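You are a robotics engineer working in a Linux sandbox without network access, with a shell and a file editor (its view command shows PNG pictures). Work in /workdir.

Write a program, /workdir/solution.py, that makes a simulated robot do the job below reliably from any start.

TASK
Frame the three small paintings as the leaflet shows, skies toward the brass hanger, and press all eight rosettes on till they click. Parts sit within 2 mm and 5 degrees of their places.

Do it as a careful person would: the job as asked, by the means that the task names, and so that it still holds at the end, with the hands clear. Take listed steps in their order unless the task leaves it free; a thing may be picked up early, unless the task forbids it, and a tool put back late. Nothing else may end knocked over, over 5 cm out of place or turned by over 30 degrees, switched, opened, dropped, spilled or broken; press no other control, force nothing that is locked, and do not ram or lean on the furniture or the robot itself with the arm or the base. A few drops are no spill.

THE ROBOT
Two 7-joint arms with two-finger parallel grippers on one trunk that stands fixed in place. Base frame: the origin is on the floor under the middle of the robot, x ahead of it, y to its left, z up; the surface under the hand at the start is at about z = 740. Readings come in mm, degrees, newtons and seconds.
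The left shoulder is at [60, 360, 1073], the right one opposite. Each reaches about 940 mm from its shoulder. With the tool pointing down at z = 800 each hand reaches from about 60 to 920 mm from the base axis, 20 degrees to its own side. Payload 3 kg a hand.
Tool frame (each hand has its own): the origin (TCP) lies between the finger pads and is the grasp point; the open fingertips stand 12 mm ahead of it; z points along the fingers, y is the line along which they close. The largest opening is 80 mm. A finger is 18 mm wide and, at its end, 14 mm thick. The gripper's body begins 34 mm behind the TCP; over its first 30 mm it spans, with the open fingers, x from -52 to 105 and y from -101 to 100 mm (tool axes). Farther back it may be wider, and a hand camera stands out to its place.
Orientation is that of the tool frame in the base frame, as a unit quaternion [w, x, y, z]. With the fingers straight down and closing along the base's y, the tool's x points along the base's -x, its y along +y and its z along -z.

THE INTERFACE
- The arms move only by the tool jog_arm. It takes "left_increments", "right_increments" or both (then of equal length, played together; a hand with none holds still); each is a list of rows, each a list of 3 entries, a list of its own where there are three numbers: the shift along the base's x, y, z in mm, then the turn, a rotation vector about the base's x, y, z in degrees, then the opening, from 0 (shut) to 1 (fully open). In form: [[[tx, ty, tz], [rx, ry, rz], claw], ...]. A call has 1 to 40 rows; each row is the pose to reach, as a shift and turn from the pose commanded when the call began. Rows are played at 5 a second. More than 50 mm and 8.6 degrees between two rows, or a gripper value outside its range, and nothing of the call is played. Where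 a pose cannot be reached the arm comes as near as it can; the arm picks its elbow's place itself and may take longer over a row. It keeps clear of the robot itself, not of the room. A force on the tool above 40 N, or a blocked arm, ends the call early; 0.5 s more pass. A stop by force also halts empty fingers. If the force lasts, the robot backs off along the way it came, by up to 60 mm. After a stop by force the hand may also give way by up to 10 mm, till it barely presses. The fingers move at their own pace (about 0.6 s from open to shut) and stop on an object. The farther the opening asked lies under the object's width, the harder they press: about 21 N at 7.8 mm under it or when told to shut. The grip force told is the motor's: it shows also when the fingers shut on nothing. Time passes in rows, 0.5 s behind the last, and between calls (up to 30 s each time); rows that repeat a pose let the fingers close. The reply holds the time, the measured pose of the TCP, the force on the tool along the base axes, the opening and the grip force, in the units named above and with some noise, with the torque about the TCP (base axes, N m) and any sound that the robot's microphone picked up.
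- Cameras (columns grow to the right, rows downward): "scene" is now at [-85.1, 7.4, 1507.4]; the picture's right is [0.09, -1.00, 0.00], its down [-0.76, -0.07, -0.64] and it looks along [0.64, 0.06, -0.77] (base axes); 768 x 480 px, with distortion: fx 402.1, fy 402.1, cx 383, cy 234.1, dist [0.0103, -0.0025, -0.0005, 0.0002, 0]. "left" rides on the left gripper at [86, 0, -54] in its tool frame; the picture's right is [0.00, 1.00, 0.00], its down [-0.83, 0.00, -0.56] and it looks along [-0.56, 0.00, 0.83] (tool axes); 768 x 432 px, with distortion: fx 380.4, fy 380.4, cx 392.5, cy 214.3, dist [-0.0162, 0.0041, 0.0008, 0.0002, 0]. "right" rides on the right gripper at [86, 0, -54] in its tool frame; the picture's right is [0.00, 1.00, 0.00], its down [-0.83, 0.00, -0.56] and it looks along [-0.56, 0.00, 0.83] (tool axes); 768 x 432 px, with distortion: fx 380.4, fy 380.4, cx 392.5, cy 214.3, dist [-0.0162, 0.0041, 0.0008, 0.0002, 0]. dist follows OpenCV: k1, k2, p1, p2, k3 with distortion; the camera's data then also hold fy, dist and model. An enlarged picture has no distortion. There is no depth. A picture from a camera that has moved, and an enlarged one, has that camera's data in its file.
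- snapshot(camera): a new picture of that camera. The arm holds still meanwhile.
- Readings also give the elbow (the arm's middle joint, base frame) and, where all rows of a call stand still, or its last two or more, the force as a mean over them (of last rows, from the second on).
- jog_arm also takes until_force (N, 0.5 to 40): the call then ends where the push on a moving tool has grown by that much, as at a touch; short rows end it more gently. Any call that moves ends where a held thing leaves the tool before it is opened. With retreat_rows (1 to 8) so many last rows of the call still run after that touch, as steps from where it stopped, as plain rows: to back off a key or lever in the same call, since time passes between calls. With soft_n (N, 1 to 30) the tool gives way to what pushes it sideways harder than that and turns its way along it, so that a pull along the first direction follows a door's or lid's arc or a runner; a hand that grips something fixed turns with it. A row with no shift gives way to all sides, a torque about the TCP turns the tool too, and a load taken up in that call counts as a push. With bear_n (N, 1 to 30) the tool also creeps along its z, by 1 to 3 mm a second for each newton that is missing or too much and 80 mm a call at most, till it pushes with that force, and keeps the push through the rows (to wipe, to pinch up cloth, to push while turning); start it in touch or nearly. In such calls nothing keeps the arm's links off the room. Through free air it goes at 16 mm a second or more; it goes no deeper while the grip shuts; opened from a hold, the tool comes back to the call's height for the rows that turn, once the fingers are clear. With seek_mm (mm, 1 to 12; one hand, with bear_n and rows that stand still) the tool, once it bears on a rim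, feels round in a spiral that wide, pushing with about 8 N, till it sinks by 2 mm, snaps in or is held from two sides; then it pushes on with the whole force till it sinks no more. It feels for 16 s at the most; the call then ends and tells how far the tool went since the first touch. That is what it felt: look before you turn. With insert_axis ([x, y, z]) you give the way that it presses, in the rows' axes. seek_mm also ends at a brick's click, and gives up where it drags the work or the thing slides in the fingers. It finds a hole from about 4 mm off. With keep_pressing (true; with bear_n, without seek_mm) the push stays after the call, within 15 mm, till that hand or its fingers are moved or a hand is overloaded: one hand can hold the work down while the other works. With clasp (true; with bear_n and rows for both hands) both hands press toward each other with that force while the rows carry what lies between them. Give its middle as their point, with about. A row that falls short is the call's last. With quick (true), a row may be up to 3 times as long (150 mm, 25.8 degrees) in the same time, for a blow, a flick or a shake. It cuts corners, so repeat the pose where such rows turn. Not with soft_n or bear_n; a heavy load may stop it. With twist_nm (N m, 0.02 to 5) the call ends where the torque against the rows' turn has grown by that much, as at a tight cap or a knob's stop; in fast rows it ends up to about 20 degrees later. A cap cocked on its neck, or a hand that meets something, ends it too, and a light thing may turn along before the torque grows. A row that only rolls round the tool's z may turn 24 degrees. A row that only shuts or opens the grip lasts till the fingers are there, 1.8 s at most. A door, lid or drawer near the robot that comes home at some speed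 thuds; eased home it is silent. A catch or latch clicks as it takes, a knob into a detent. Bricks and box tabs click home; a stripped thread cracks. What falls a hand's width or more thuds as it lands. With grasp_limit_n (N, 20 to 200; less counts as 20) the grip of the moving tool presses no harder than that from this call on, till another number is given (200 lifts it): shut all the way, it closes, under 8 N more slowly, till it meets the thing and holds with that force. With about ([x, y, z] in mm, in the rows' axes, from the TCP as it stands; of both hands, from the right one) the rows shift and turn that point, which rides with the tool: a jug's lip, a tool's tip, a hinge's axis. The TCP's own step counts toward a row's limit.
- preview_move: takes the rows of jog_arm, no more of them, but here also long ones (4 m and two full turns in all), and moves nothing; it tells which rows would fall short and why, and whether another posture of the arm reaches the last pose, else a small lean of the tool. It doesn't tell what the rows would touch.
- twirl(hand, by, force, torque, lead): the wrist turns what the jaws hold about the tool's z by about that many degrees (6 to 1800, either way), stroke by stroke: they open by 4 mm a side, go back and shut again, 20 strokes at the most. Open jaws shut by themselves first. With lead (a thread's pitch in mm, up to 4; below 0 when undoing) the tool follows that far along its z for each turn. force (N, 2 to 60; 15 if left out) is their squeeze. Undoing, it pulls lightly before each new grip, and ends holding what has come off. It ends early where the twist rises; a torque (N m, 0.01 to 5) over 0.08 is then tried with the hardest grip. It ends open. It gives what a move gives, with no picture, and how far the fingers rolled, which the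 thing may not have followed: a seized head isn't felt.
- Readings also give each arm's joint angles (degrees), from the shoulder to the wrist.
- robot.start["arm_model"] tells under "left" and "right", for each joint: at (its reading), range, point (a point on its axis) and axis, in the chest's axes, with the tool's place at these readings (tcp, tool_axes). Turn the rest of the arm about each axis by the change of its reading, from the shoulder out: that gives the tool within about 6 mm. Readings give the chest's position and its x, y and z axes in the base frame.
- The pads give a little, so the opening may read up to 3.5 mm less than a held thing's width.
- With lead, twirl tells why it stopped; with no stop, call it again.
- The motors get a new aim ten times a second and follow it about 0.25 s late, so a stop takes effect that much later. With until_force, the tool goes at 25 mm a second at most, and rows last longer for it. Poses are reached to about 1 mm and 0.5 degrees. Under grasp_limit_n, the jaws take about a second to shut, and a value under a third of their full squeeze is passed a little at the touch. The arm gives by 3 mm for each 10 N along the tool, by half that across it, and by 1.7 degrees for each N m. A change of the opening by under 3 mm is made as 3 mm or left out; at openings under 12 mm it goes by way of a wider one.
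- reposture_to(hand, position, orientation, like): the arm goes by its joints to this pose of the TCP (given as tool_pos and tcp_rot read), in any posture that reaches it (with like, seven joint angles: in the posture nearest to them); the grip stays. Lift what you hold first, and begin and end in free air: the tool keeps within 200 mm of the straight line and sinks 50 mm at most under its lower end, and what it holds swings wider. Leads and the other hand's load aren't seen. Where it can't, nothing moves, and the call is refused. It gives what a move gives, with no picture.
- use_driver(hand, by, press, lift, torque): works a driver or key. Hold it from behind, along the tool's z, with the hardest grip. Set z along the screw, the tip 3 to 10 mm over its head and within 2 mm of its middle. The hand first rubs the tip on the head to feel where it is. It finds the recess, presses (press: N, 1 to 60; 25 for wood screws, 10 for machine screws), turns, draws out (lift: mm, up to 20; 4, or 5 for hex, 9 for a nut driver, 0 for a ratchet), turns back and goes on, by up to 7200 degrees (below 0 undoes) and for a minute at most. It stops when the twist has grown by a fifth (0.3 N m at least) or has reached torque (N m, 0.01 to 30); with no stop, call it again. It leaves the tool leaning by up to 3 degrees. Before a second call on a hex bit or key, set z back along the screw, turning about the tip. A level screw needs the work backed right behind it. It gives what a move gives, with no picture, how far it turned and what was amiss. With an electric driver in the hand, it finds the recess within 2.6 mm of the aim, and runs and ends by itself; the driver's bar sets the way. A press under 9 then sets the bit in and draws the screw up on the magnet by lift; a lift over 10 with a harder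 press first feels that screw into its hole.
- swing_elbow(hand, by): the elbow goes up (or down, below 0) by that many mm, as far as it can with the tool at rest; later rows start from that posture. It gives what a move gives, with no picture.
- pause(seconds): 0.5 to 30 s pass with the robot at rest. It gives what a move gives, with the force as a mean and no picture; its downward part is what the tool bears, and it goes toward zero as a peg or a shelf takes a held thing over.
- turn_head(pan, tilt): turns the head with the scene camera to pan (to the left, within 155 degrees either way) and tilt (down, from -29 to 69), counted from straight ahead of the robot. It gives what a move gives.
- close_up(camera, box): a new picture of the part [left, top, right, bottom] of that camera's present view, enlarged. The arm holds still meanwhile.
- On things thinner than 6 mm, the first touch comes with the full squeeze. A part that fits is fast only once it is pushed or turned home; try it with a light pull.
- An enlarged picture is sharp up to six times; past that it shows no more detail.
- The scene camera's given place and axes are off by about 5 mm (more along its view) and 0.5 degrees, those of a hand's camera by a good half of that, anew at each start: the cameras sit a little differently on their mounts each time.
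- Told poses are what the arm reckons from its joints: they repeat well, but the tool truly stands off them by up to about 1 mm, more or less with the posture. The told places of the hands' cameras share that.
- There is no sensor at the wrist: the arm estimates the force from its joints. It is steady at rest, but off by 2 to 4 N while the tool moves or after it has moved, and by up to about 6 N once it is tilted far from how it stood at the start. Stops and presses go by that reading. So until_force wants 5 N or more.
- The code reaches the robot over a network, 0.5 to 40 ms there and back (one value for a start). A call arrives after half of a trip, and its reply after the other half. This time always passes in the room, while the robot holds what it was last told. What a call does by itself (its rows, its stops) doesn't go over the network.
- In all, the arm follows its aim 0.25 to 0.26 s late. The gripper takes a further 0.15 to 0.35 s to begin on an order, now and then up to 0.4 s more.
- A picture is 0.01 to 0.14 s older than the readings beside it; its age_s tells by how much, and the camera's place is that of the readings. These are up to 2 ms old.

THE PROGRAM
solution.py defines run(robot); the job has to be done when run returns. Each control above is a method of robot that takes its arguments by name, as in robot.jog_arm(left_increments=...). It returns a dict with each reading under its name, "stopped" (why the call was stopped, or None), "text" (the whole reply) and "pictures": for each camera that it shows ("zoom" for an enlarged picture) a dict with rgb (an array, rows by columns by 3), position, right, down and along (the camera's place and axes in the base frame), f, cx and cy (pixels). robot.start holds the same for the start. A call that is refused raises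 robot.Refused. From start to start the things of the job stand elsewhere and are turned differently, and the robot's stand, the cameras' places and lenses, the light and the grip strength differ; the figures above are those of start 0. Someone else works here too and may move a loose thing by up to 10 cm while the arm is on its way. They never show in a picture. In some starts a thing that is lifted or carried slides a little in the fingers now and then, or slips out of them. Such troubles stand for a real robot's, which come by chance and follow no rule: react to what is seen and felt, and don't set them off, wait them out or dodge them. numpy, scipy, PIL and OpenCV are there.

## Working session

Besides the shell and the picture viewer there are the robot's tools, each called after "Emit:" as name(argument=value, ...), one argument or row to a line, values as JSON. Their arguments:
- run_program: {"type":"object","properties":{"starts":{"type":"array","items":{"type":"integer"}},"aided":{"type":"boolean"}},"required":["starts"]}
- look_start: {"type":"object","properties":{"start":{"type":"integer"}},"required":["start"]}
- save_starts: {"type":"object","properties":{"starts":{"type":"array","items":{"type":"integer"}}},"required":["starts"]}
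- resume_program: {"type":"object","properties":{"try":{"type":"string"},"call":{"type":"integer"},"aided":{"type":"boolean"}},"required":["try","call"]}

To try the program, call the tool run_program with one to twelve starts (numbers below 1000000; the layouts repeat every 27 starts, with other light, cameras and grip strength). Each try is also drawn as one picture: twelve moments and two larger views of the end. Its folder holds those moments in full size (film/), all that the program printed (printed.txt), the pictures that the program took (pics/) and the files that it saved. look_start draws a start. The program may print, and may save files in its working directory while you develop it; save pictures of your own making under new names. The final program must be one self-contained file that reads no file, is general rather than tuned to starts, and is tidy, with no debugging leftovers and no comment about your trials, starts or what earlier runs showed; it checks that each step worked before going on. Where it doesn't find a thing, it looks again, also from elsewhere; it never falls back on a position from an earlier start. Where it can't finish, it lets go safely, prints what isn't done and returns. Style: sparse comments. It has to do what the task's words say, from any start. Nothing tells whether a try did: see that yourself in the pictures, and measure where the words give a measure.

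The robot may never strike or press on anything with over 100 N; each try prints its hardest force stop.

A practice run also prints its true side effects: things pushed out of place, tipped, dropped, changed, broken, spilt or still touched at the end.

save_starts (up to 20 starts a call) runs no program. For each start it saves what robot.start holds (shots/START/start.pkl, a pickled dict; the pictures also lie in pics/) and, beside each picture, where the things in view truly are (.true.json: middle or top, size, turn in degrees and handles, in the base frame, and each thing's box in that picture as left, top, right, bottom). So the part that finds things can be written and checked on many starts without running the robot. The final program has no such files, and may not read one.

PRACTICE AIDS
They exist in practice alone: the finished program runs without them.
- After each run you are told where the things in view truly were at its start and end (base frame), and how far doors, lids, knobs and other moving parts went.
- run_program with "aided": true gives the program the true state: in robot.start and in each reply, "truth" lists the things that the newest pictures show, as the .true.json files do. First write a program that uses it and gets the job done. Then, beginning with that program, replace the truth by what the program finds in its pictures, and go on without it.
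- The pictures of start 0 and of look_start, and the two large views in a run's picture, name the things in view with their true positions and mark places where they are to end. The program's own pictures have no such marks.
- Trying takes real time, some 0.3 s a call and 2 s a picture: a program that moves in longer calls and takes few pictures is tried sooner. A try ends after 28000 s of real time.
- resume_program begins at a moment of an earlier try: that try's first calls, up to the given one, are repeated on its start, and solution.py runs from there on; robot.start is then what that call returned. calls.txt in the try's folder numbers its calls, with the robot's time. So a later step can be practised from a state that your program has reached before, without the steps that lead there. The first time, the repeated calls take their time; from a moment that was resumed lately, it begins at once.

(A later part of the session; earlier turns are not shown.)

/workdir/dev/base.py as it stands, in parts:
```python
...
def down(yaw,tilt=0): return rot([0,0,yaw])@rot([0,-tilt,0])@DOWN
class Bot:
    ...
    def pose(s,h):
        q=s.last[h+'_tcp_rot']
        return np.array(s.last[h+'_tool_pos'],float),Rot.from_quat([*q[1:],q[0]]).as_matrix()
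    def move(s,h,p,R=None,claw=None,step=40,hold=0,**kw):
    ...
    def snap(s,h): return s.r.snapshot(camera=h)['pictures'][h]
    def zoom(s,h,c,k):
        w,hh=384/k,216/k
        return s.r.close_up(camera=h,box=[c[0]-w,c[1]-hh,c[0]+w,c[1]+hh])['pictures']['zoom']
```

View /workdir/tmp/a.png

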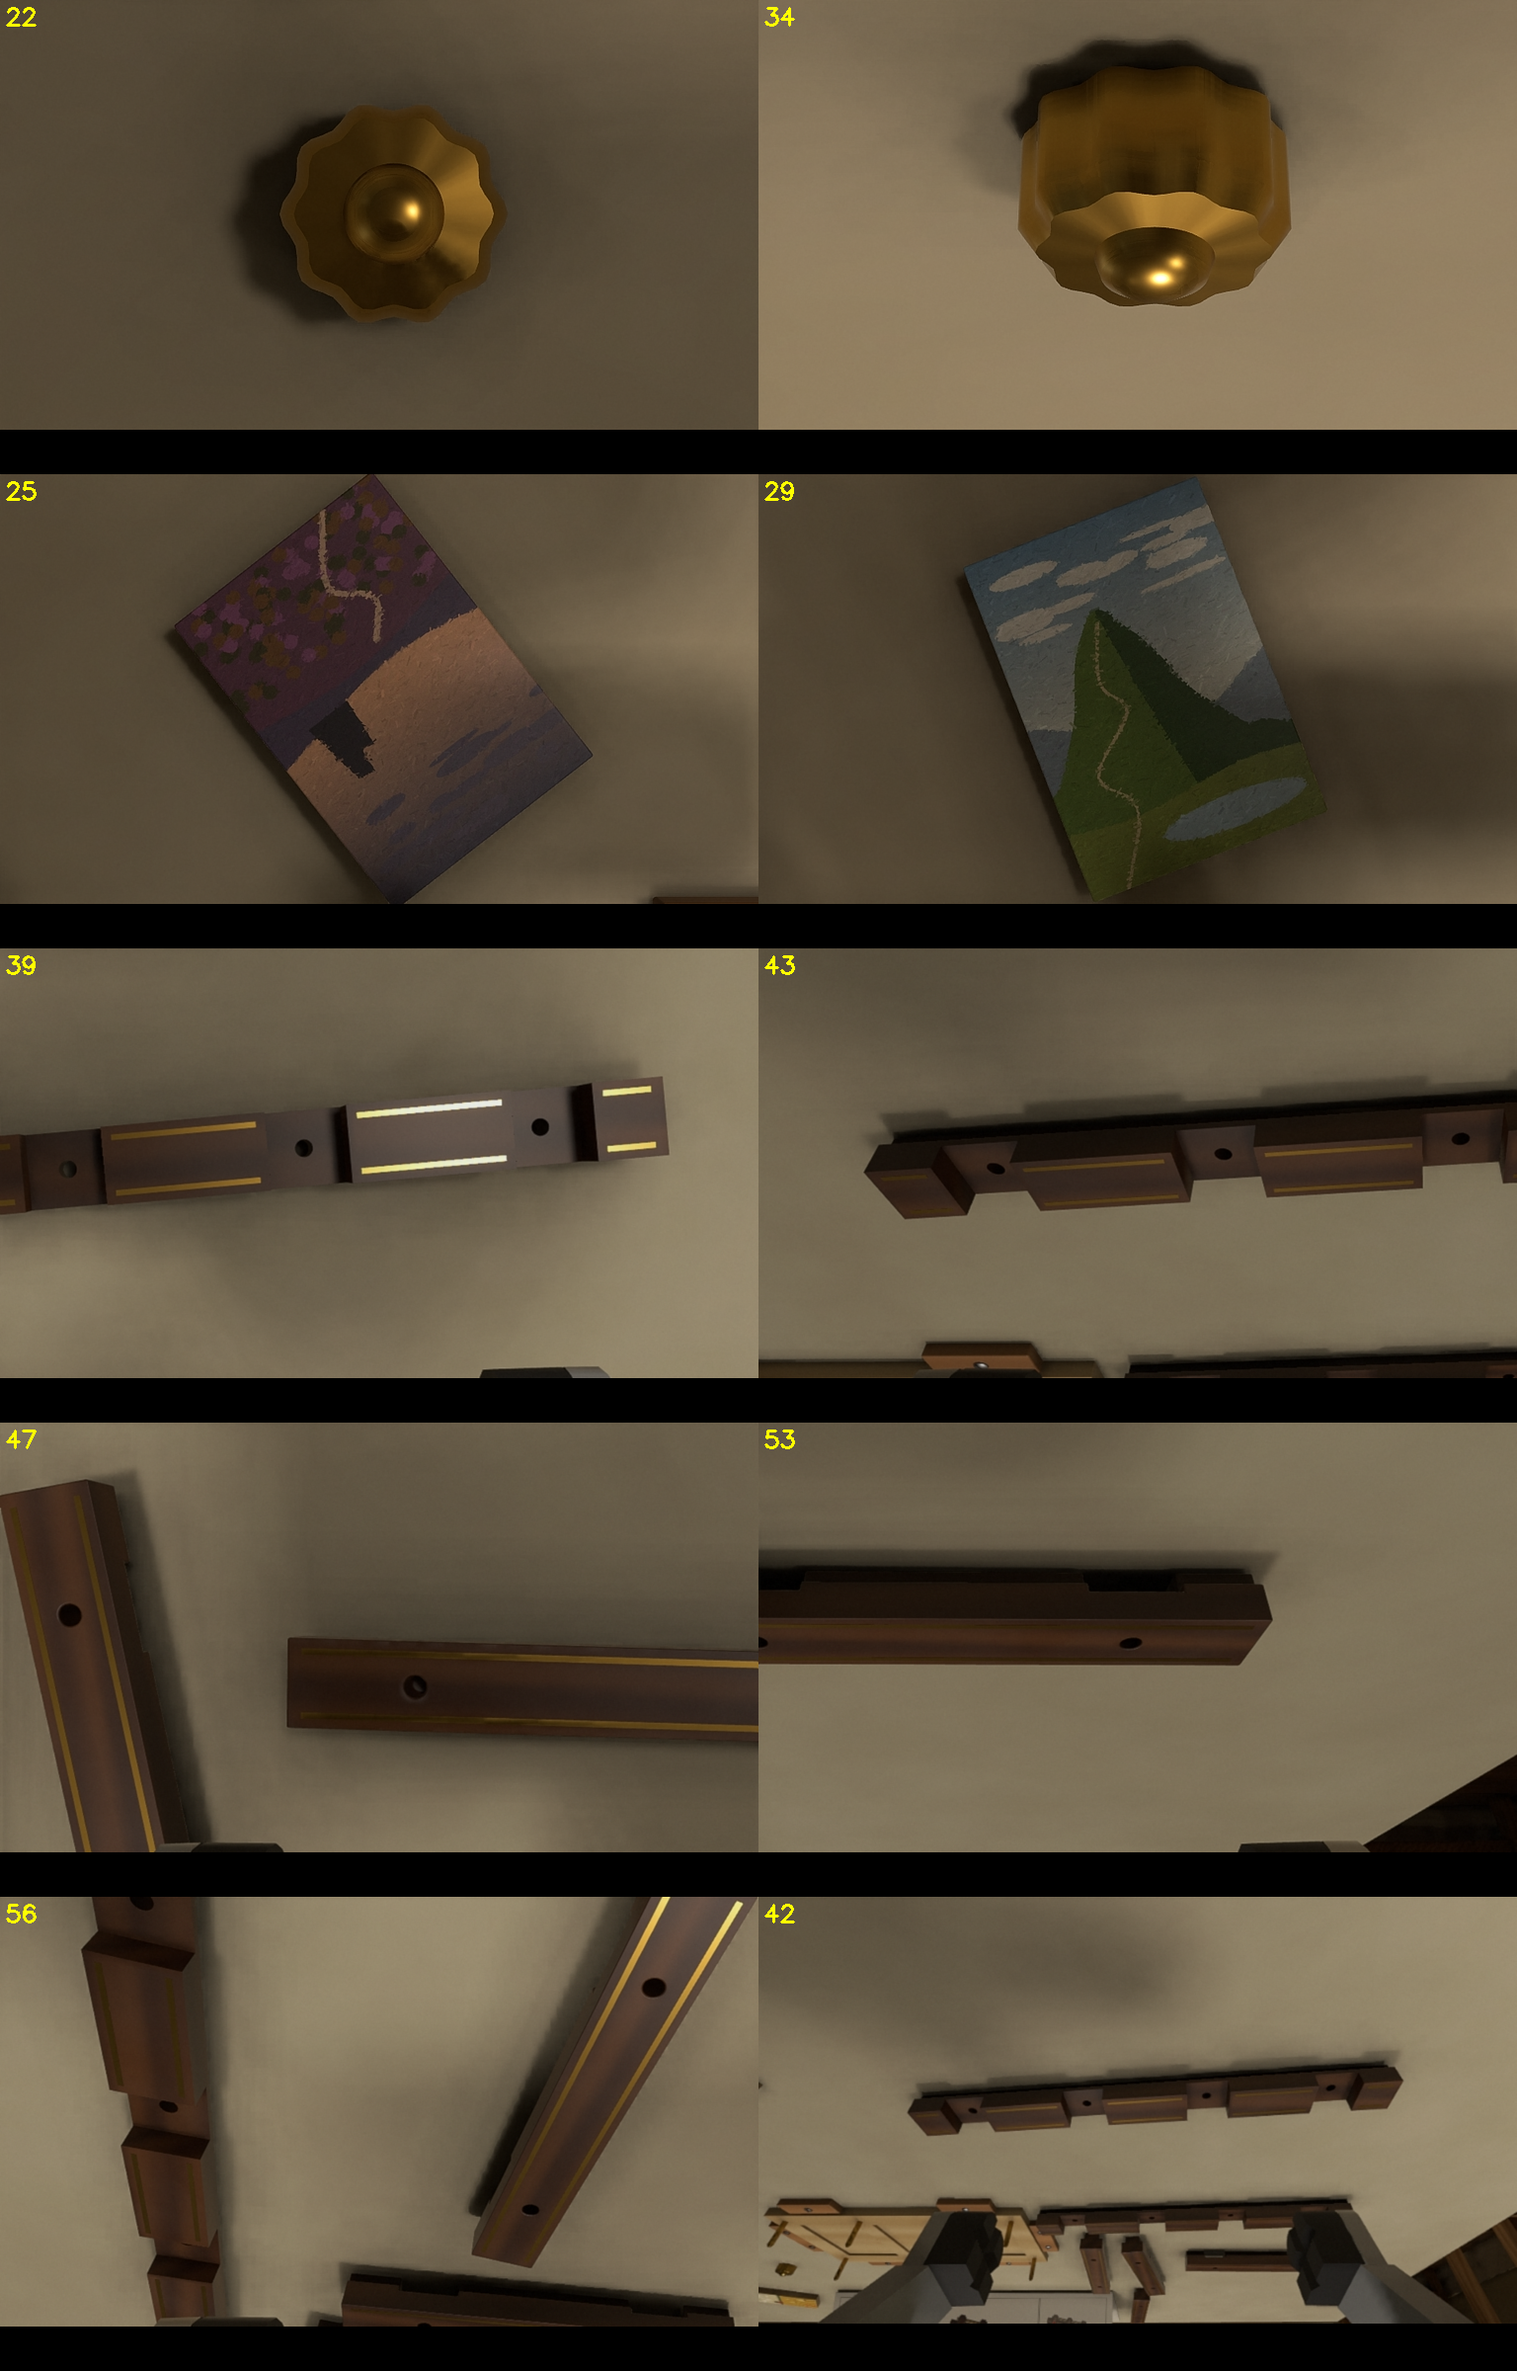

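```bash
cd /workdir; cat > dev/mb.py <<'E'
"""model building helpers"""
import numpy as np, cv2, json, glob, itertools
from scipy.spatial.transform import Rotation as Rot
from scipy.optimize import least_squares
from scipy.ndimage import map_coordinates
def load(run,i):
    run=glob.glob(f'/workdir/runs/{run}*')[0]
    f=sorted(glob.glob(f'{run}/pics/{int(i):03d}_*.png'))[0]
    p=json.load(open(f[:-4]+'.json')); p['rgb']=cv2.imread(f)[:,:,::-1].copy()
    return p
def T6(x):
    T=np.eye(4); T[:3,:3]=Rot.from_rotvec(np.radians(x[3:6])).as_matrix(); T[:3,3]=x[:3]; return T
def camT(p):
    R=np.array([p['right'],p['down'],p['along']]).T; u,_,v=np.linalg.svd(R)
    T=np.eye(4); T[:3,:3]=u@v; T[:3,3]=p['position']; return T
def proj(p,T,P):
    q=(P-T[:3,3])@T[:3,:3]; x=q[:,0]/q[:,2]; y=q[:,1]/q[:,2]
    if 'dist' in p:
        k1,k2,p1,p2,k3=p['dist']; r=x*x+y*y; k=1+k1*r+k2*r*r
        x,y=x*k+2*p1*x*y+p2*(r+2*x*x),y*k+p1*(r+2*y*y)+2*p2*x*y
    return np.stack([x*p['f']+p['cx'],y*p['f']+p['cy']],1)
def back(p,T,uv,z):
    uv=np.atleast_2d(uv); d=np.c_[(uv[:,0]-p['cx'])/p['f'],(uv[:,1]-p['cy'])/p['f'],np.ones(len(uv))]@T[:3,:3].T
    return T[:3,3]+d*((z-T[2,3])/d[:,2])[:,None]
def inside(B,P): return ((P[:,None]>B[None,:,0])&(P[:,None]<B[None,:,1])).all(2).any(1)
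def hidden(B,P,c):
    d=c-P; d=d/np.linalg.norm(d,axis=1)[:,None]; d[np.abs(d)<1e-9]=1e-9
    a=(B[None,:,0]+.02-P[:,None])/d[:,None]; b=(B[None,:,1]-.02-P[:,None])/d[:,None]
    t0=np.minimum(a,b).max(2); t1=np.maximum(a,b).min(2)
    return ((t1>np.maximum(t0,0)+.05)).any(1)
def boxedges(B,n=10):
    P=[];D=[]
    f=(np.arange(n)+.5)/n
    for lo,hi in B:
        for a in range(3):
            b,c=(a+1)%3,(a+2)%3
            for u,v in itertools.product((lo[b],hi[b]),(lo[c],hi[c])):
                p=np.zeros((n,3)); p[:,a]=lo[a]+(hi[a]-lo[a])*f; p[:,b]=u; p[:,c]=v
                P.append(p); D.append(np.tile(np.eye(3)[a],(n,1)))
    return np.vstack(P),np.vstack(D)
def isedge(B,P,D):
    u=np.roll(D,1,1); v=np.roll(D,2,1)
    return sum(inside(B,P+.05*(a*u+b*v)).astype(int) for a in(-1,1) for b in(-1,1))%2==1
def circle(c,r,n=16):
    a=np.arange(n)*2*np.pi/n
    return np.c_[c[0]+r*np.cos(a),c[1]+r*np.sin(a),np.full(n,c[2])],np.c_[-np.sin(a),np.cos(a),0*a]
def match(p,uv,n,L,sig):
    im=p.setdefault('f32',cv2.GaussianBlur(p['rgb'].astype('f4'),(0,0),.6))
    s=np.arange(-L-1,L+1.01,.5); t=np.c_[-n[:,1],n[:,0]]
    pr=0
    for k in(-1.5,0,1.5):
        q=(uv+k*t)[:,None]+s[None,:,None]*n[:,None]
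        pr=pr+cv2.remap(im,q[...,0].astype('f4'),q[...,1].astype('f4'),cv2.INTER_CUBIC)/3
    g=np.linalg.norm(pr[:,2:]-pr[:,:-2],axis=2); s=s[1:-1]
    pk=(g[:,1:-1]>=g[:,2:])&(g[:,1:-1]>g[:,:-2])
    sc=pk*np.minimum(g[:,1:-1],12)*np.exp(-.5*(s[1:-1]/sig)**2)
    j=sc.argmax(1)+1; i=np.arange(len(j))
    a,b,c=g[i,j-1],g[i,j],g[i,j+1]
    d=s[j]+.25*(a-c)/np.minimum(a-2*b+c,-1e-6)
    return d,(sc.max(1)>1.2)*np.minimum(b/8,1)
def bundle(pics,pred,x0,prior,sched,draw=None):
    """pred(x,k,full)-> P,D,T(,mask)"""
    x=np.array(x0,float)
    for sig in sched:
        M=[]
        for k,p in enumerate(pics):
            P,D,T,m=pred(x,k,True)
            uv=proj(p,T,P); t=proj(p,T,P+.1*D)-uv; l=np.linalg.norm(t,axis=1); t/=l[:,None]+1e-12; n=np.c_[-t[:,1],t[:,0]]
            h,w=p['rgb'].shape[:2]
            m=m&(uv[:,0]>8)&(uv[:,0]<w-8)&(uv[:,1]>8)&(uv[:,1]<h-8)&(l>.02)
            d,wt=match(p,uv[m],n[m],2*sig+1,sig)
            M.append((m,uv[m]+d[:,None]*n[m],n[m],wt))
        def res(x):
            r=[]
            for k,p in enumerate(pics):
                P,D,T=pred(x,k,False)[:3]; m,q,n,wt=M[k]
                e=((proj(p,T,P[m])-q)*n).sum(1)/(sig/2.5)
                r.append(np.sign(e)*np.sqrt(np.log1p(e*e))*np.sqrt(wt))
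            return np.r_[np.concatenate(r),(x-x0)/prior]
        o=least_squares(res,x,max_nfev=6); x=o.x
        print('sig',sig,'cost',round(o.cost),sum(len(m[3]) for m in M))
    return x
def overlay(pics,pred,x,ks,name='/workdir/tmp/a.png',up=1,cols=2):
    I=[]
    for k in ks:
        p=pics[k]; P,D,T,m=pred(x,k,True)
        im=np.clip(p['rgb'][:432,:,::-1].astype('f4')/255,0,1)**.7*255
        im=cv2.resize(im.astype('u1'),None,fx=up,fy=up,interpolation=cv2.INTER_CUBIC)
        for u,v in (proj(p,T,P[m])+.5)*up-.5:
            if 0<u<im.shape[1]-1 and 0<v<im.shape[0]-1: im[int(round(v)),int(round(u))]=(0,255,0)
        I.append(im)
    while len(I)%cols: I.append(I[0]*0)
    cv2.imwrite(name,np.vstack([np.hstack(I[j:j+cols]) for j in range(0,len(I),cols)]))
E
cat > dev/t1.py <<'E'
from mb import *
p=load('004',3);T=camT(p)
print(np.round(back(p,T,[[280,149],[630,147],[285,320],[626,320],[309,177],[392,177],[311,292],[392,292],[414,177],[497,177],[517,177],[601,177],[293,166],[401,166],[508,166],[616,166],[298,304],[404,304],[507,304]],752),1))
print(np.round(back(p,T,[[315,123],[384,123],[524,122],[594,122],[256,188],[259,281],[652,187],[649,281],[320,343],[386,343],[438,355],[467,355],[452,341]],749),1))
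E
cd dev; python3 t1.py
```

```text
[[598.7 -90.9 752. ]
 [597.4 153.  752. ]
 [721.1 -90.2 752. ]
 [720.9 156.1 752. ]
 [618.1 -71.  752. ]
 [618.1 -12.7 752. ]
 [700.5 -71.  752. ]
 [700.4 -12.8 752. ]
 [618.1   2.7 752. ]
 [618.2  60.9 752. ]
 [618.2  74.9 752. ]
 [618.2 133.7 752. ]
 [610.4 -82.1 752. ]
 [610.5  -6.4 752. ]
 [610.5  68.4 752. ]
 [610.5 143.9 752. ]
 [709.3 -80.5 752. ]
 [709.2  -4.1 752. ]
 [709.2  70.1 752. ]]
[[ 580.3  -66.8  749. ]
 [ 580.4  -18.3  749. ]
 [ 579.7   79.8  749. ]
 [ 579.8  128.8  749. ]
 [ 625.9 -109.6  749. ]
 [ 693.2 -109.3  749. ]
 [ 625.2  171.8  749. ]
 [ 693.1  173.2  749. ]
 [ 739.6  -65.7  749. ]
 [ 739.5  -17.2  749. ]
 [ 748.6   21.1  749. ]
 [ 748.6   42.4  749. ]
 [ 737.9   31.3  749. ]]
```

```bash
cd /workdir/dev; cat > t2.py <<'E'
from mb import *
ids=[3,4,5,8,9,10,12,13,14,17,18,19]
pics=[load('004',i) for i in ids]
names='bx by bz yaw hx hy th rx ry rd px py pr ph ch tr cz cl0 cl1 cw sl sw gap rp'.split()
d0=[659.5,32,752,0,61.5,122.5,12,41.5,29.3,4,49,74,2.5,26,1.5,1.5,-3,49,98,18.5,34,18.5,.3,74]
def model(d):
    q=dict(zip(names,d)); globals().update(q)
    B=[[[-hx,-hy,-th],[hx,hy,-rd]],[[-hx,-hy,-rd],[-rx,hy,0]],[[rx,-hy,-rd],[hx,hy,0]]]
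    ys=[-hy,-rp-ry,-rp+ry,-ry,ry,rp-ry,rp+ry,hy]
    for i in range(4): B.append([[-rx,ys[2*i],-rd],[rx,ys[2*i+1],0]])
    for s in(-1,1):
        for t in(-1,1):
            a=np.array([[s*(hx+gap),t*cl0,-th],[s*(hx+gap+cw),t*cl1,cz]]); B.append(np.sort(a,0))
        B.append(np.sort([[-sl,s*(hy+gap),-th],[sl,s*(hy+gap+sw),cz]],0))
    return np.array(B,float)
def pred(x,k,full):
    B=model(x[:len(names)]); p=pics[k]
    e=x[len(names):]
    T=np.linalg.inv(T6([bx,by,bz,0,0,yaw]))@camT(p)@T6(e[:6])@T6(e[6+6*(k//3):12+6*(k//3)])
    P,D=boxedges(B,12); m=None
    if full: m=isedge(B,P,D)&~hidden(B,P,T[:3,3])&(P[:,2]>-th+.1)
    Ps=[P];Ds=[D]
    for a in(-px,px):
        for b in np.array([-1.5,-.5,.5,1.5])*py:
            v=np.array([a,b])-T[:2,3]; v/=np.linalg.norm(v); w=np.array([-v[1],v[0]])
            for s in(-1,1):
                z=np.linspace(2,ph-ch-1,8); Ps.append(np.c_[np.tile(np.array([a,b])+s*pr*w,(8,1)),z]); Ds.append(np.tile([0,0,1.],(8,1)))
            c,t=circle([a,b,ph],tr,8); Ps.append(c); Ds.append(t)
    P2=np.vstack(Ps);D2=np.vstack(Ds)
    if full: m=np.r_[m,np.ones(len(P2)-len(P),bool)]
    return P2,D2,T,m
x0=np.r_[d0,np.zeros(6+24)]
prior=np.r_[[5]*len(d0),[3,3,3,.3,.3,.3],[.3,.3,.3,.05,.05,.05]*4]
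x=bundle(pics,pred,x0,prior,[8,5,4,3,2,1.5,1,1])
print(dict(zip(names,np.round(x,2).tolist()))); print(np.round(x[len(names):].reshape(-1,6),2))
overlay(pics,pred,x,[2,5,7,10])
E
python3 t2.py
```

```text
sig 8 cost 373 6493
sig 5 cost 375 6456
sig 4 cost 307 6212
sig 3 cost 506 6412
sig 2 cost 719 6224
sig 1.5 cost 1118 6428
sig 1 cost 1584 6225
sig 1 cost 1661 6417
{'bx': 659.66, 'by': 31.69, 'bz': 749.44, 'yaw': -0.08, 'hx': 62.93, 'hy': 125.0, 'th': 11.82, 'rx': 42.43, 'ry': 29.91, 'rd': 3.18, 'px': 50.06, 'py': 75.1, 'pr': 2.48, 'ph': 25.44, 'ch': 1.6, 'tr': 1.23, 'cz': -1.77, 'cl0': 50.26, 'cl1': 99.83, 'cw': 18.59, 'sl': 34.78, 'sw': 18.58, 'gap': -0.15, 'rp': 75.1}
[[-0.03  0.24 -2.06  0.09 -0.18  0.25]
 [ 0.23  0.02  0.    0.01  0.01 -0.  ]
 [ 0.05  0.03 -0.12  0.   -0.05  0.02]
 [-0.11 -0.16  0.06 -0.01 -0.04 -0.03]
 [-0.16  0.11  0.03 -0.    0.07  0.02]]
```

View /workdir/tmp/a.png

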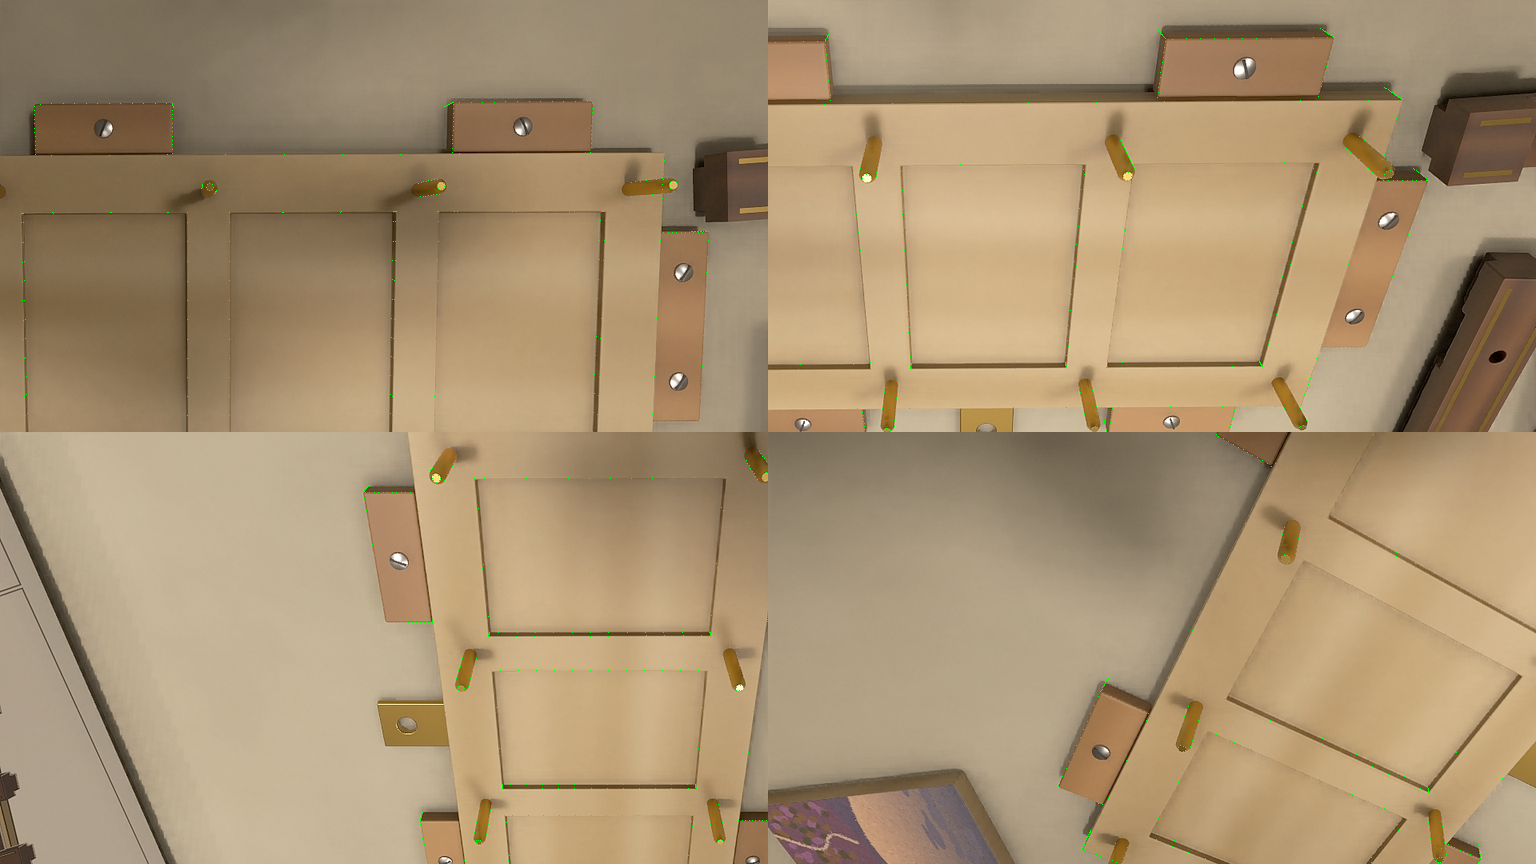

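```bash
cd /workdir/dev; cat > t3.py <<'E'
from mb import *
ids=[37,38,39,42,43,44]
pics=[load('004',i) for i in ids]
names='bx by bz yaw hl hw H nh nw rb bw bl hr sy sw se se2'.split()
d0=[434,275,740,95,146.5,12,18,9,12.3,5,8,143,2.8,8.5,1,3,3]
def model(d):
    globals().update(dict(zip(names,d)))
    B=[[[-bl,-bw,0],[bl,bw,rb]],[[-hl,-hw,rb],[hl,hw,nh]]]
    xs=[-hl]+[c+s*nw for c in(-112.5,-37.5,37.5,112.5) for s in(-1,1)]+[hl]
    for i in range(5): B.append([[xs[2*i],-hw,nh],[xs[2*i+1],hw,H]])
    return np.array(B,float),xs
def pred(x,k,full):
    B,xs=model(x[:len(names)]); p=pics[k]
    e=x[len(names):]
    T=np.linalg.inv(T6([bx,by,bz,0,0,yaw]))@camT(p)@T6(e[:6])@T6(e[6+6*(k//3):12+6*(k//3)])
    P,D=boxedges(B,14); m=None
    if full: m=isedge(B,P,D)
    Ps=[P];Ds=[D]
    for c in(-112.5,-37.5,37.5,112.5):
        a,b=circle([c,0,nh],hr); Ps.append(a); Ds.append(b)
    for i in range(5):
        for s in(-1,1):
            a,b=xs[2*i]+(se2 if i==0 else se),xs[2*i+1]-(se2 if i==4 else se)
            for t in(-1,1):
                Ps.append(np.c_[np.linspace(a+1,b-1,6),np.full(6,s*sy+t*sw),np.full(6,H)]); Ds.append(np.tile([1.,0,0],(6,1)))
            Ps.append([[a,s*sy,H],[b,s*sy,H]]); Ds.append([[0,1.,0]]*2)
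    P2=np.vstack(Ps);D2=np.vstack(Ds)
    if full: m=np.r_[m,np.ones(len(P2)-len(P),bool)]&~hidden(B,P2,T[:3,3])
    return P2,D2,T,m
x0=np.r_[d0,np.zeros(6+12)]
prior=np.r_[[5,5,.3,5],[3]*(len(d0)-4),[3,3,3,.3,.3,.3],[.3,.3,.3,.05,.05,.05]*2]
x=bundle(pics,pred,x0,prior,[8,5,4,3,2,1.5,1,1])
print(dict(zip(names,np.round(x,2).tolist()))); print(np.round(x[len(names):].reshape(-1,6),2))
overlay(pics,pred,x,[2,4],up=2,cols=1)
a=cv2.imread('../tmp/a.png'); 
b=load('004',53)['rgb'][120:270,:,::-1]; b=cv2.resize((np.clip(b/120,0,1)**.55*255).astype('u1'),None,fx=2,fy=2,interpolation=cv2.INTER_CUBIC)
c=load('004',43)['rgb'][130:290,:,::-1]; c=cv2.resize((np.clip(c/120,0,1)**.55*255).astype('u1'),None,fx=2,fy=2,interpolation=cv2.INTER_CUBIC)
cv2.imwrite('../tmp/a.png',np.vstack([a[240:560],a[864+260:864+570],c,b]))
E
python3 t3.py
```

```text
sig 8 cost 636 3482
sig 5 cost 610 3483
sig 4 cost 438 3480
sig 3 cost 293 3480
sig 2 cost 238 3480
sig 1.5 cost 308 3480
sig 1 cost 464 3480
sig 1 cost 463 3480
{'bx': 433.44, 'by': 275.04, 'bz': 740.01, 'yaw': 95.09, 'hl': 146.46, 'hw': 11.97, 'H': 17.19, 'nh': 8.14, 'nw': 12.49, 'rb': 5.57, 'bw': 6.47, 'bl': 143.0, 'hr': 2.72, 'sy': 10.69, 'sw': 1.3, 'se': -0.03, 'se2': -0.03}
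[[ 0.13  2.31  0.75  0.18 -0.03  0.13]
 [ 0.09  0.01  0.02 -0.    0.01 -0.  ]
 [-0.09  0.01 -0.01  0.01 -0.01  0.01]]
```

View /workdir/tmp/a.png

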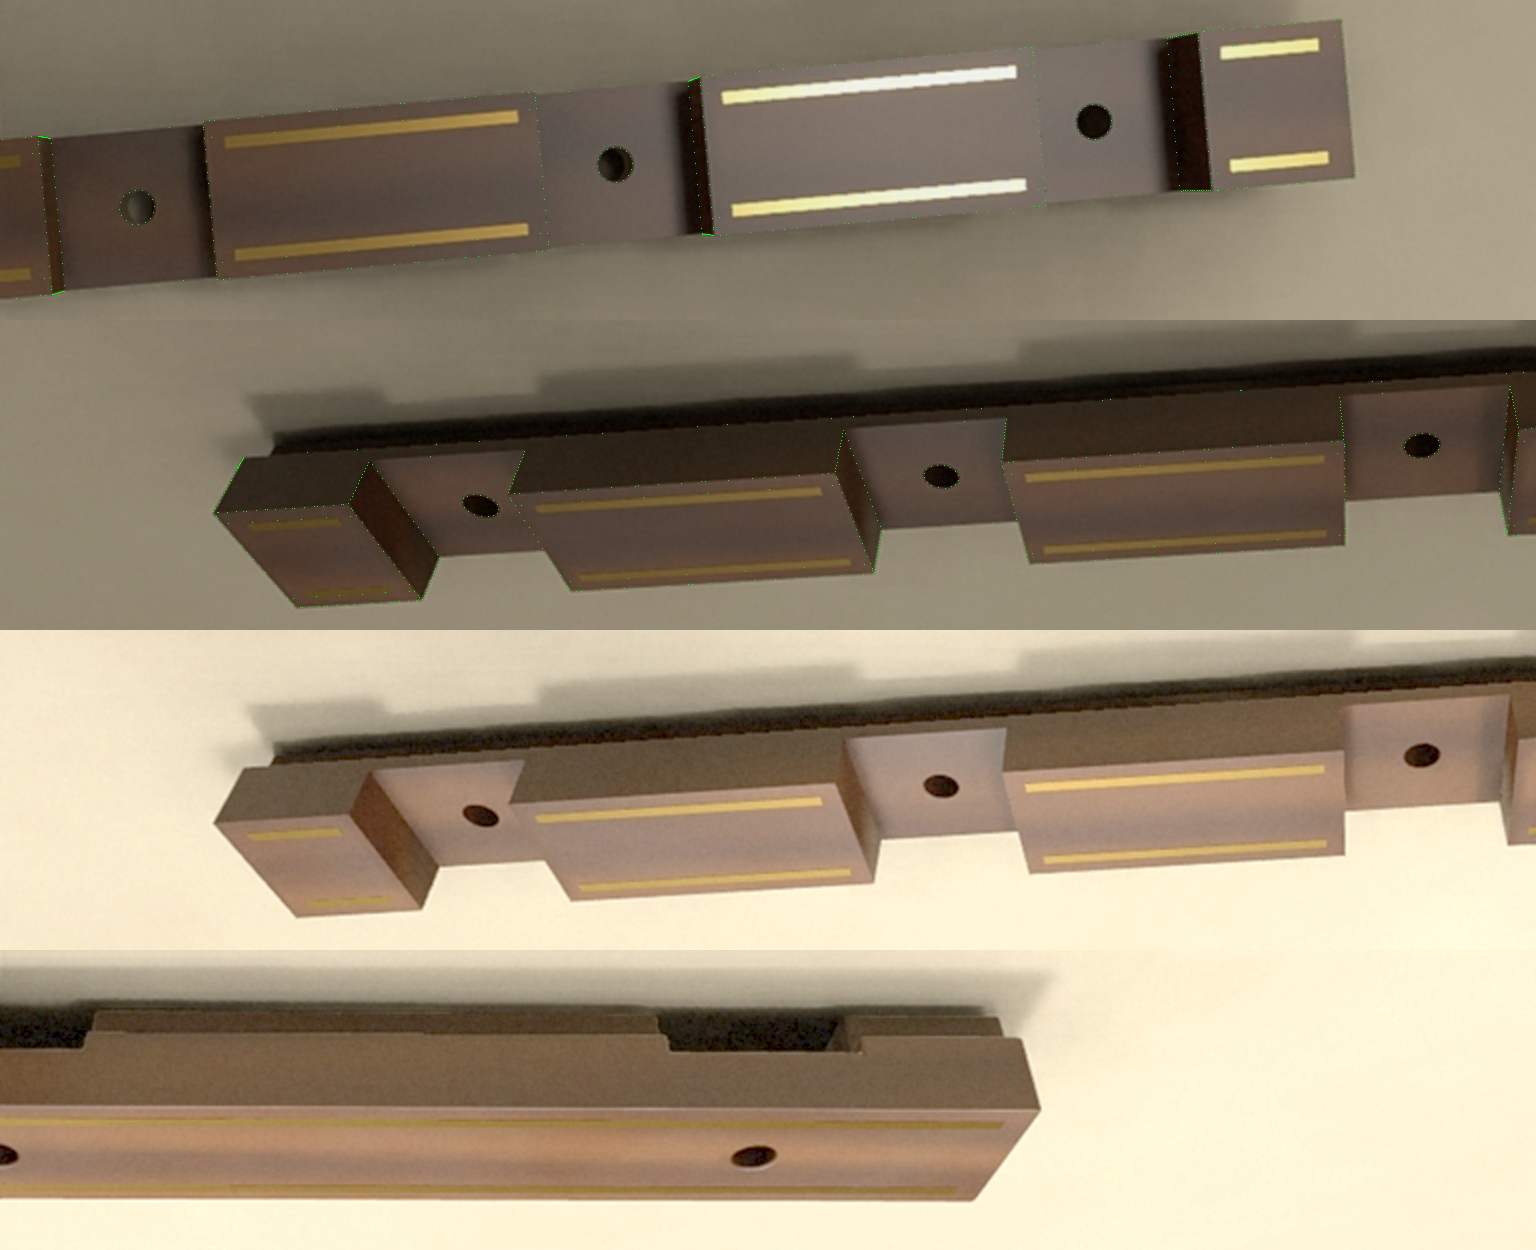

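```bash
cd /workdir/dev; sed -i 's/^d0=.*/d0=[433.44,275.04,739.2,95.09,146.5,12,18,9,12.5,6.4,6.5,146.5,2.75,8.65,.9,3,3]/; s/\[8,5,4,3,2,1.5,1,1\]/[2,1.5,1,1]/; s/^x0=.*/x0=np.r_[d0,[0.13,2.31,0.75,0.18,-0.03,0.13],np.zeros(12)]/' t3.py; python3 t3.py | tail -4
cat > t4.py <<'E'
from mb import *
ids=[46,47,48,51,52,53,55,56,57]
pics=[load('004',i) for i in ids]
names='bx by bz yaw hl hw H nh nw rb bw hr sy sw se hp'.split()
d0=[720,406,739.2,88,84,12,18,9,12.5,6.4,7,2.75,8.65,.9,3,50]
def model(d):
    globals().update(dict(zip(names,d)))
    B=[[[-hl,-hw,nh],[hl,hw,H]]]
    xs=[-hl]+[c+s*nw for c in(-50,50) for s in(-1,1)]+[hl]
    for i in range(3): B+=[[[xs[2*i],-hw,rb],[xs[2*i+1],hw,nh]],[[xs[2*i],-bw,0],[xs[2*i+1],bw,rb]]]
    return np.array(B,float),xs
def pred(x,k,full):
    B,xs=model(x[:len(names)]); p=pics[k]
    e=x[len(names):]
    T=np.linalg.inv(T6([bx,by,bz,0,0,yaw]))@camT(p)@T6(e[:6])@T6(e[6+6*(k//3):12+6*(k//3)])
    P,D=boxedges(B,24); m=None
    if full: m=isedge(B,P,D)
    Ps=[P];Ds=[D]
    for c in(-hp,hp):
        a,b=circle([c,0,H],hr); Ps.append(a); Ds.append(b)
    for s in(-1,1):
        a,b=-hl+se,hl-se
        for t in(-1,1):
            Ps.append(np.c_[np.linspace(a+1,b-1,20),np.full(20,s*sy+t*sw),np.full(20,H)]); Ds.append(np.tile([1.,0,0],(20,1)))
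        Ps.append([[a,s*sy,H],[b,s*sy,H]]); Ds.append([[0,1.,0]]*2)
    P2=np.vstack(Ps);D2=np.vstack(Ds)
    if full: m=np.r_[m,np.ones(len(P2)-len(P),bool)]&~hidden(B,P2,T[:3,3])
    return P2,D2,T,m
x0=np.r_[d0,[0.13,2.31,0.75,0.18,-0.03,0.13],np.zeros(18)]
prior=np.r_[[5,5,3,5],[.02,.02,.02],[.3]*(len(d0)-7),[1,1,1,.1,.1,.1],[.3,.3,.3,.05,.05,.05]*3]
x=bundle(pics,pred,x0,prior,[5,4,3,2,1.5,1,1])
print(dict(zip(names,np.round(x,2).tolist()))); print(np.round(x[len(names):].reshape(-1,6),2))
E
python3 t4.py | tail -7
cat > t5.py <<'E'
from mb import *
ids=[22,34]
pics=[load('004',i) for i in ids]
names='bx by bz yaw r0 a0 h0 r1 a1 h1 r2 h2 H'.split()
d0=[414,-230,740,-108,9.6,.4,9,8.3,.35,10.5,4.2,11.5,13.4]
def ring(r,a,z,n=80):
    t=np.arange(n)*2*np.pi/n; q=r+a*np.cos(10*t); dq=-10*a*np.sin(10*t)
    return np.c_[q*np.cos(t),q*np.sin(t),np.full(n,z)],np.c_[dq*np.cos(t)-q*np.sin(t),dq*np.sin(t)+q*np.cos(t),0*t]/10
def pred(x,k,full):
    globals().update(dict(zip(names,x))); p=pics[k]
    e=x[len(names):]
    T=np.linalg.inv(T6([bx,by,bz,0,0,yaw]))@camT(p)@T6(e[:6])@T6(e[6+6*k:12+6*k])
    R=[ring(r0,a0,0),ring(r0,a0,h0),ring(r1,a1,h1),ring(r2,0,h2,40)]
    P=np.vstack([r[0] for r in R]);D=np.vstack([r[1] for r in R])
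    face=(P[:,:2]@T[:2,3])/np.linalg.norm(P[:,:2],axis=1)/np.linalg.norm(T[:2,3])
    m=np.r_[(face[:80]>.2)&(k==1),(face[80:160]>-.2)|(k==0),np.ones(80,bool),(face[240:]>0)|(k==0)]
    return P,D,T,m
x0=np.r_[d0,[-0.03,0.24,-2.06,0.09,-0.18,0.25],np.zeros(12)]
prior=np.r_[[5,5,3,15],[1]*(len(d0)-4),[.3,.3,.3,.05,.05,.05],[.3,.3,.3,.05,.05,.05]*2]
x=bundle(pics,pred,x0,prior,[12,8,5,4,3,2,1.5])
print(dict(zip(names,np.round(x,2).tolist()))); print(np.round(x[len(names):].reshape(-1,6),2))
overlay(pics,pred,x,[0,1],up=2)
a=cv2.imread('../tmp/a.png'); a=np.hstack([a[100:700,450:1150],a[100:700,1536+450:1536+1150]]); cv2.imwrite('../tmp/a.png',a)
E
python3 t5.py | tail -5
```

```text
{'bx': 433.47, 'by': 275.15, 'bz': 739.21, 'yaw': 95.08, 'hl': 146.45, 'hw': 11.97, 'H': 18.07, 'nh': 8.98, 'nw': 12.49, 'rb': 6.42, 'bw': 5.63, 'bl': 146.5, 'hr': 2.72, 'sy': 8.49, 'sw': 0.9, 'se': 2.94, 'se2': 3.75}
[[ 0.25  2.34  0.72  0.17 -0.04  0.14]
 [ 0.08  0.01 -0.01  0.    0.01 -0.01]
 [-0.08 -0.01  0.   -0.   -0.01  0.01]]
sig 1 cost 1322 4091
sig 1 cost 1315 4091
{'bx': 719.48, 'by': 405.5, 'bz': 739.97, 'yaw': 88.46, 'hl': 83.92, 'hw': 11.91, 'H': 17.96, 'nh': 9.2, 'nw': 12.42, 'rb': 6.61, 'bw': 7.76, 'hr': 3.0, 'sy': 8.54, 'sw': 0.89, 'se': 3.55, 'hp': 50.1}
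[[-0.38  3.39 -0.6   0.34  0.09  0.16]
 [ 0.08  0.24 -0.09  0.24  0.02 -0.  ]
 [-0.08  0.12 -0.26 -0.02 -0.05 -0.01]
 [-0.05 -0.26  0.23 -0.18  0.06  0.02]]
sig 1.5 cost 95 380
{'bx': 413.88, 'by': -228.82, 'bz': 740.43, 'yaw': -108.05, 'r0': 9.22, 'a0': -0.44, 'h0': 9.22, 'r1': 8.57, 'a1': -0.39, 'h1': 10.56, 'r2': 4.03, 'h2': 10.72, 'H': 13.4}
[[-0.04  0.44 -2.09  0.07 -0.18  0.24]
 [ 0.27  0.14  0.16 -0.01  0.02 -0.  ]
 [-0.28  0.07 -0.2  -0.01 -0.03 -0.  ]]
```

View /workdir/tmp/a.png

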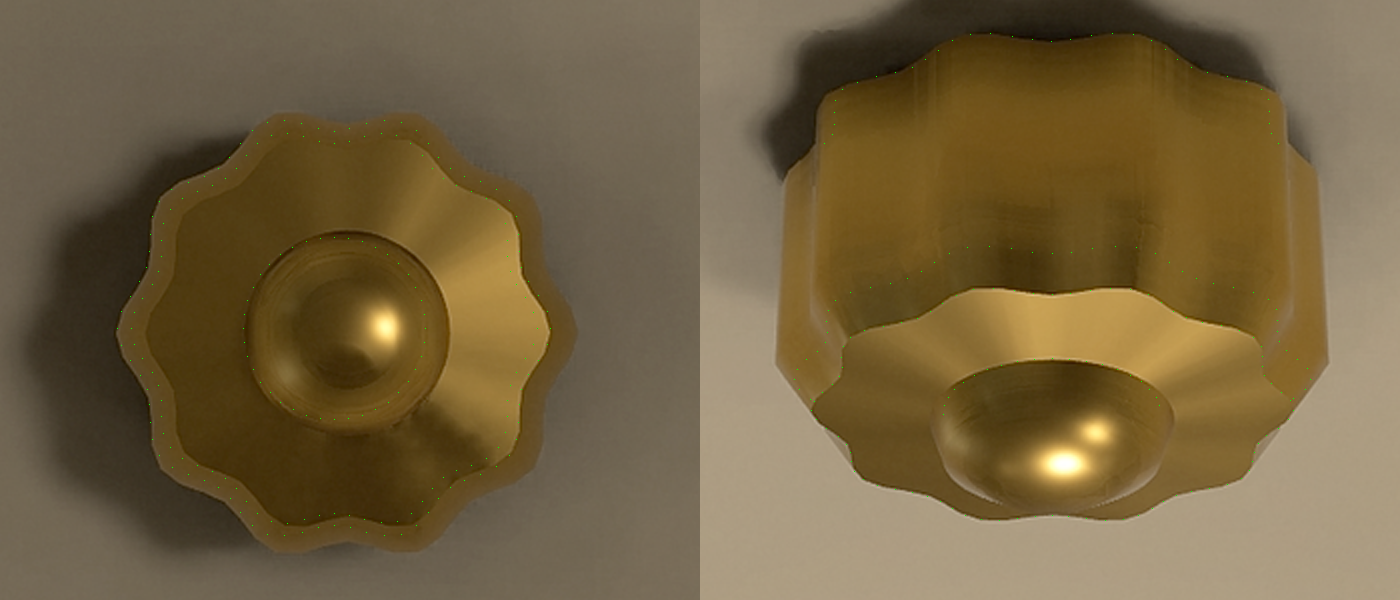

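```bash
cd /workdir; cat dev/base.py > solution.py; cat >> solution.py <<'E'
def turn(b,h,p,y0,y1,claw=None):
    p0=b.pose(h)[0]; n=int(np.ceil(abs(y1-y0)/120)) or 1
    for i in range(1,n+1): b.move(h,p0+(np.array(p)-p0)*i/n,down(y0+(y1-y0)*i/n),claw,hold=1)
def fine(b,h,p,R):
    b.move(h,p,R,hold=1); b.move(h,p,R,hold=1)
def extra(b):
    keys=('left_','right_','chest','head','time','left joints','right joints')
    print('   >>',[l for l in b.last['text'].split('\n') if not l.startswith(keys)])
def tr(b,c):
    t=min(b.last['truth'],key=lambda t:np.linalg.norm(np.array(t['centre'][:2])-c[:2])); print('   truth',t)
def run(robot):
    b=Bot(robot)
    p0,R0=b.pose('right')
    for tilt in (0,10,20,30):
        out=[]
        for x in range(820,960,10):
            R=down(0,tilt); w=np.degrees(Rot.from_matrix(R@R0.T).as_rotvec())
            r=robot.preview_move(right_increments=[[(np.array([x,-360,755])-p0).tolist(),w.tolist(),1]])
            if 'short' in r['text'] and 'No row' not in r['text']:
                print(tilt,x,r['text'],[k for k in r]); 
                if out: break
                out.append(1)
    b.move('right',[560,-60,980],down(0),.3)
    b.move('left',[560,170,960],down(-90,35)); b.snap('left'); b.zoom('left',[392,250],3)
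    b.move('right',[560,-60,980],down(90),.3); b.snap('left'); b.zoom('left',[392,250],3)
    b.move('left',[500,400,980],down(0))
    turn(b,'right',[400,-10,830],90,201,72/80); b.snap('right')
    fine(b,'right',[400,-10,756],down(201))
    b.move('right',[400,-10,756],down(201),0,hold=4); extra(b)
    b.move('right',[400,-10,810]); b.snap('right'); tr(b,[400,-10])
    turn(b,'right',[659.7,106.7,810],201,0); 
    fine(b,'right',[659.7,106.7,775],down(0)); b.snap('right'); tr(b,[660,107])
    b.move('right',[659.7,106.7,760],down(0),step=3,until_force=6); extra(b)
    b.snap('right'); tr(b,[660,107])
    b.move('right',b.pose('right')[0],None,61.5/80,hold=3); extra(b)
    b.move('right',[659.7,106.7,850]); b.snap('right'); tr(b,[660,107])
    b.move('right',[450,-400,950],down(0))
    turn(b,'left',[433.5,275.1,830],0,-85,45/80); b.snap('left')
    fine(b,'left',[433.5,275.1,758],down(-85))
    b.move('left',[433.5,275.1,758],down(-85),0,hold=4); extra(b)
    b.move('left',[433.5,275.1,810]); b.snap('left'); tr(b,[433,275])
    b.move('left',[609.7,31.7,810],down(-90))
    fine(b,'left',[609.7,31.7,798],down(-90)); b.snap('left'); tr(b,[610,32])
    b.move('left',[609.7,31.7,764],down(-90),step=3,until_force=8); extra(b)
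    b.snap('left'); tr(b,[610,32])
    b.move('left',b.pose('left')[0],None,34/80,hold=3); extra(b)
    b.move('left',[609.7,31.7,850]); b.snap('left'); tr(b,[610,32])
E
```

```text
(no output)
```

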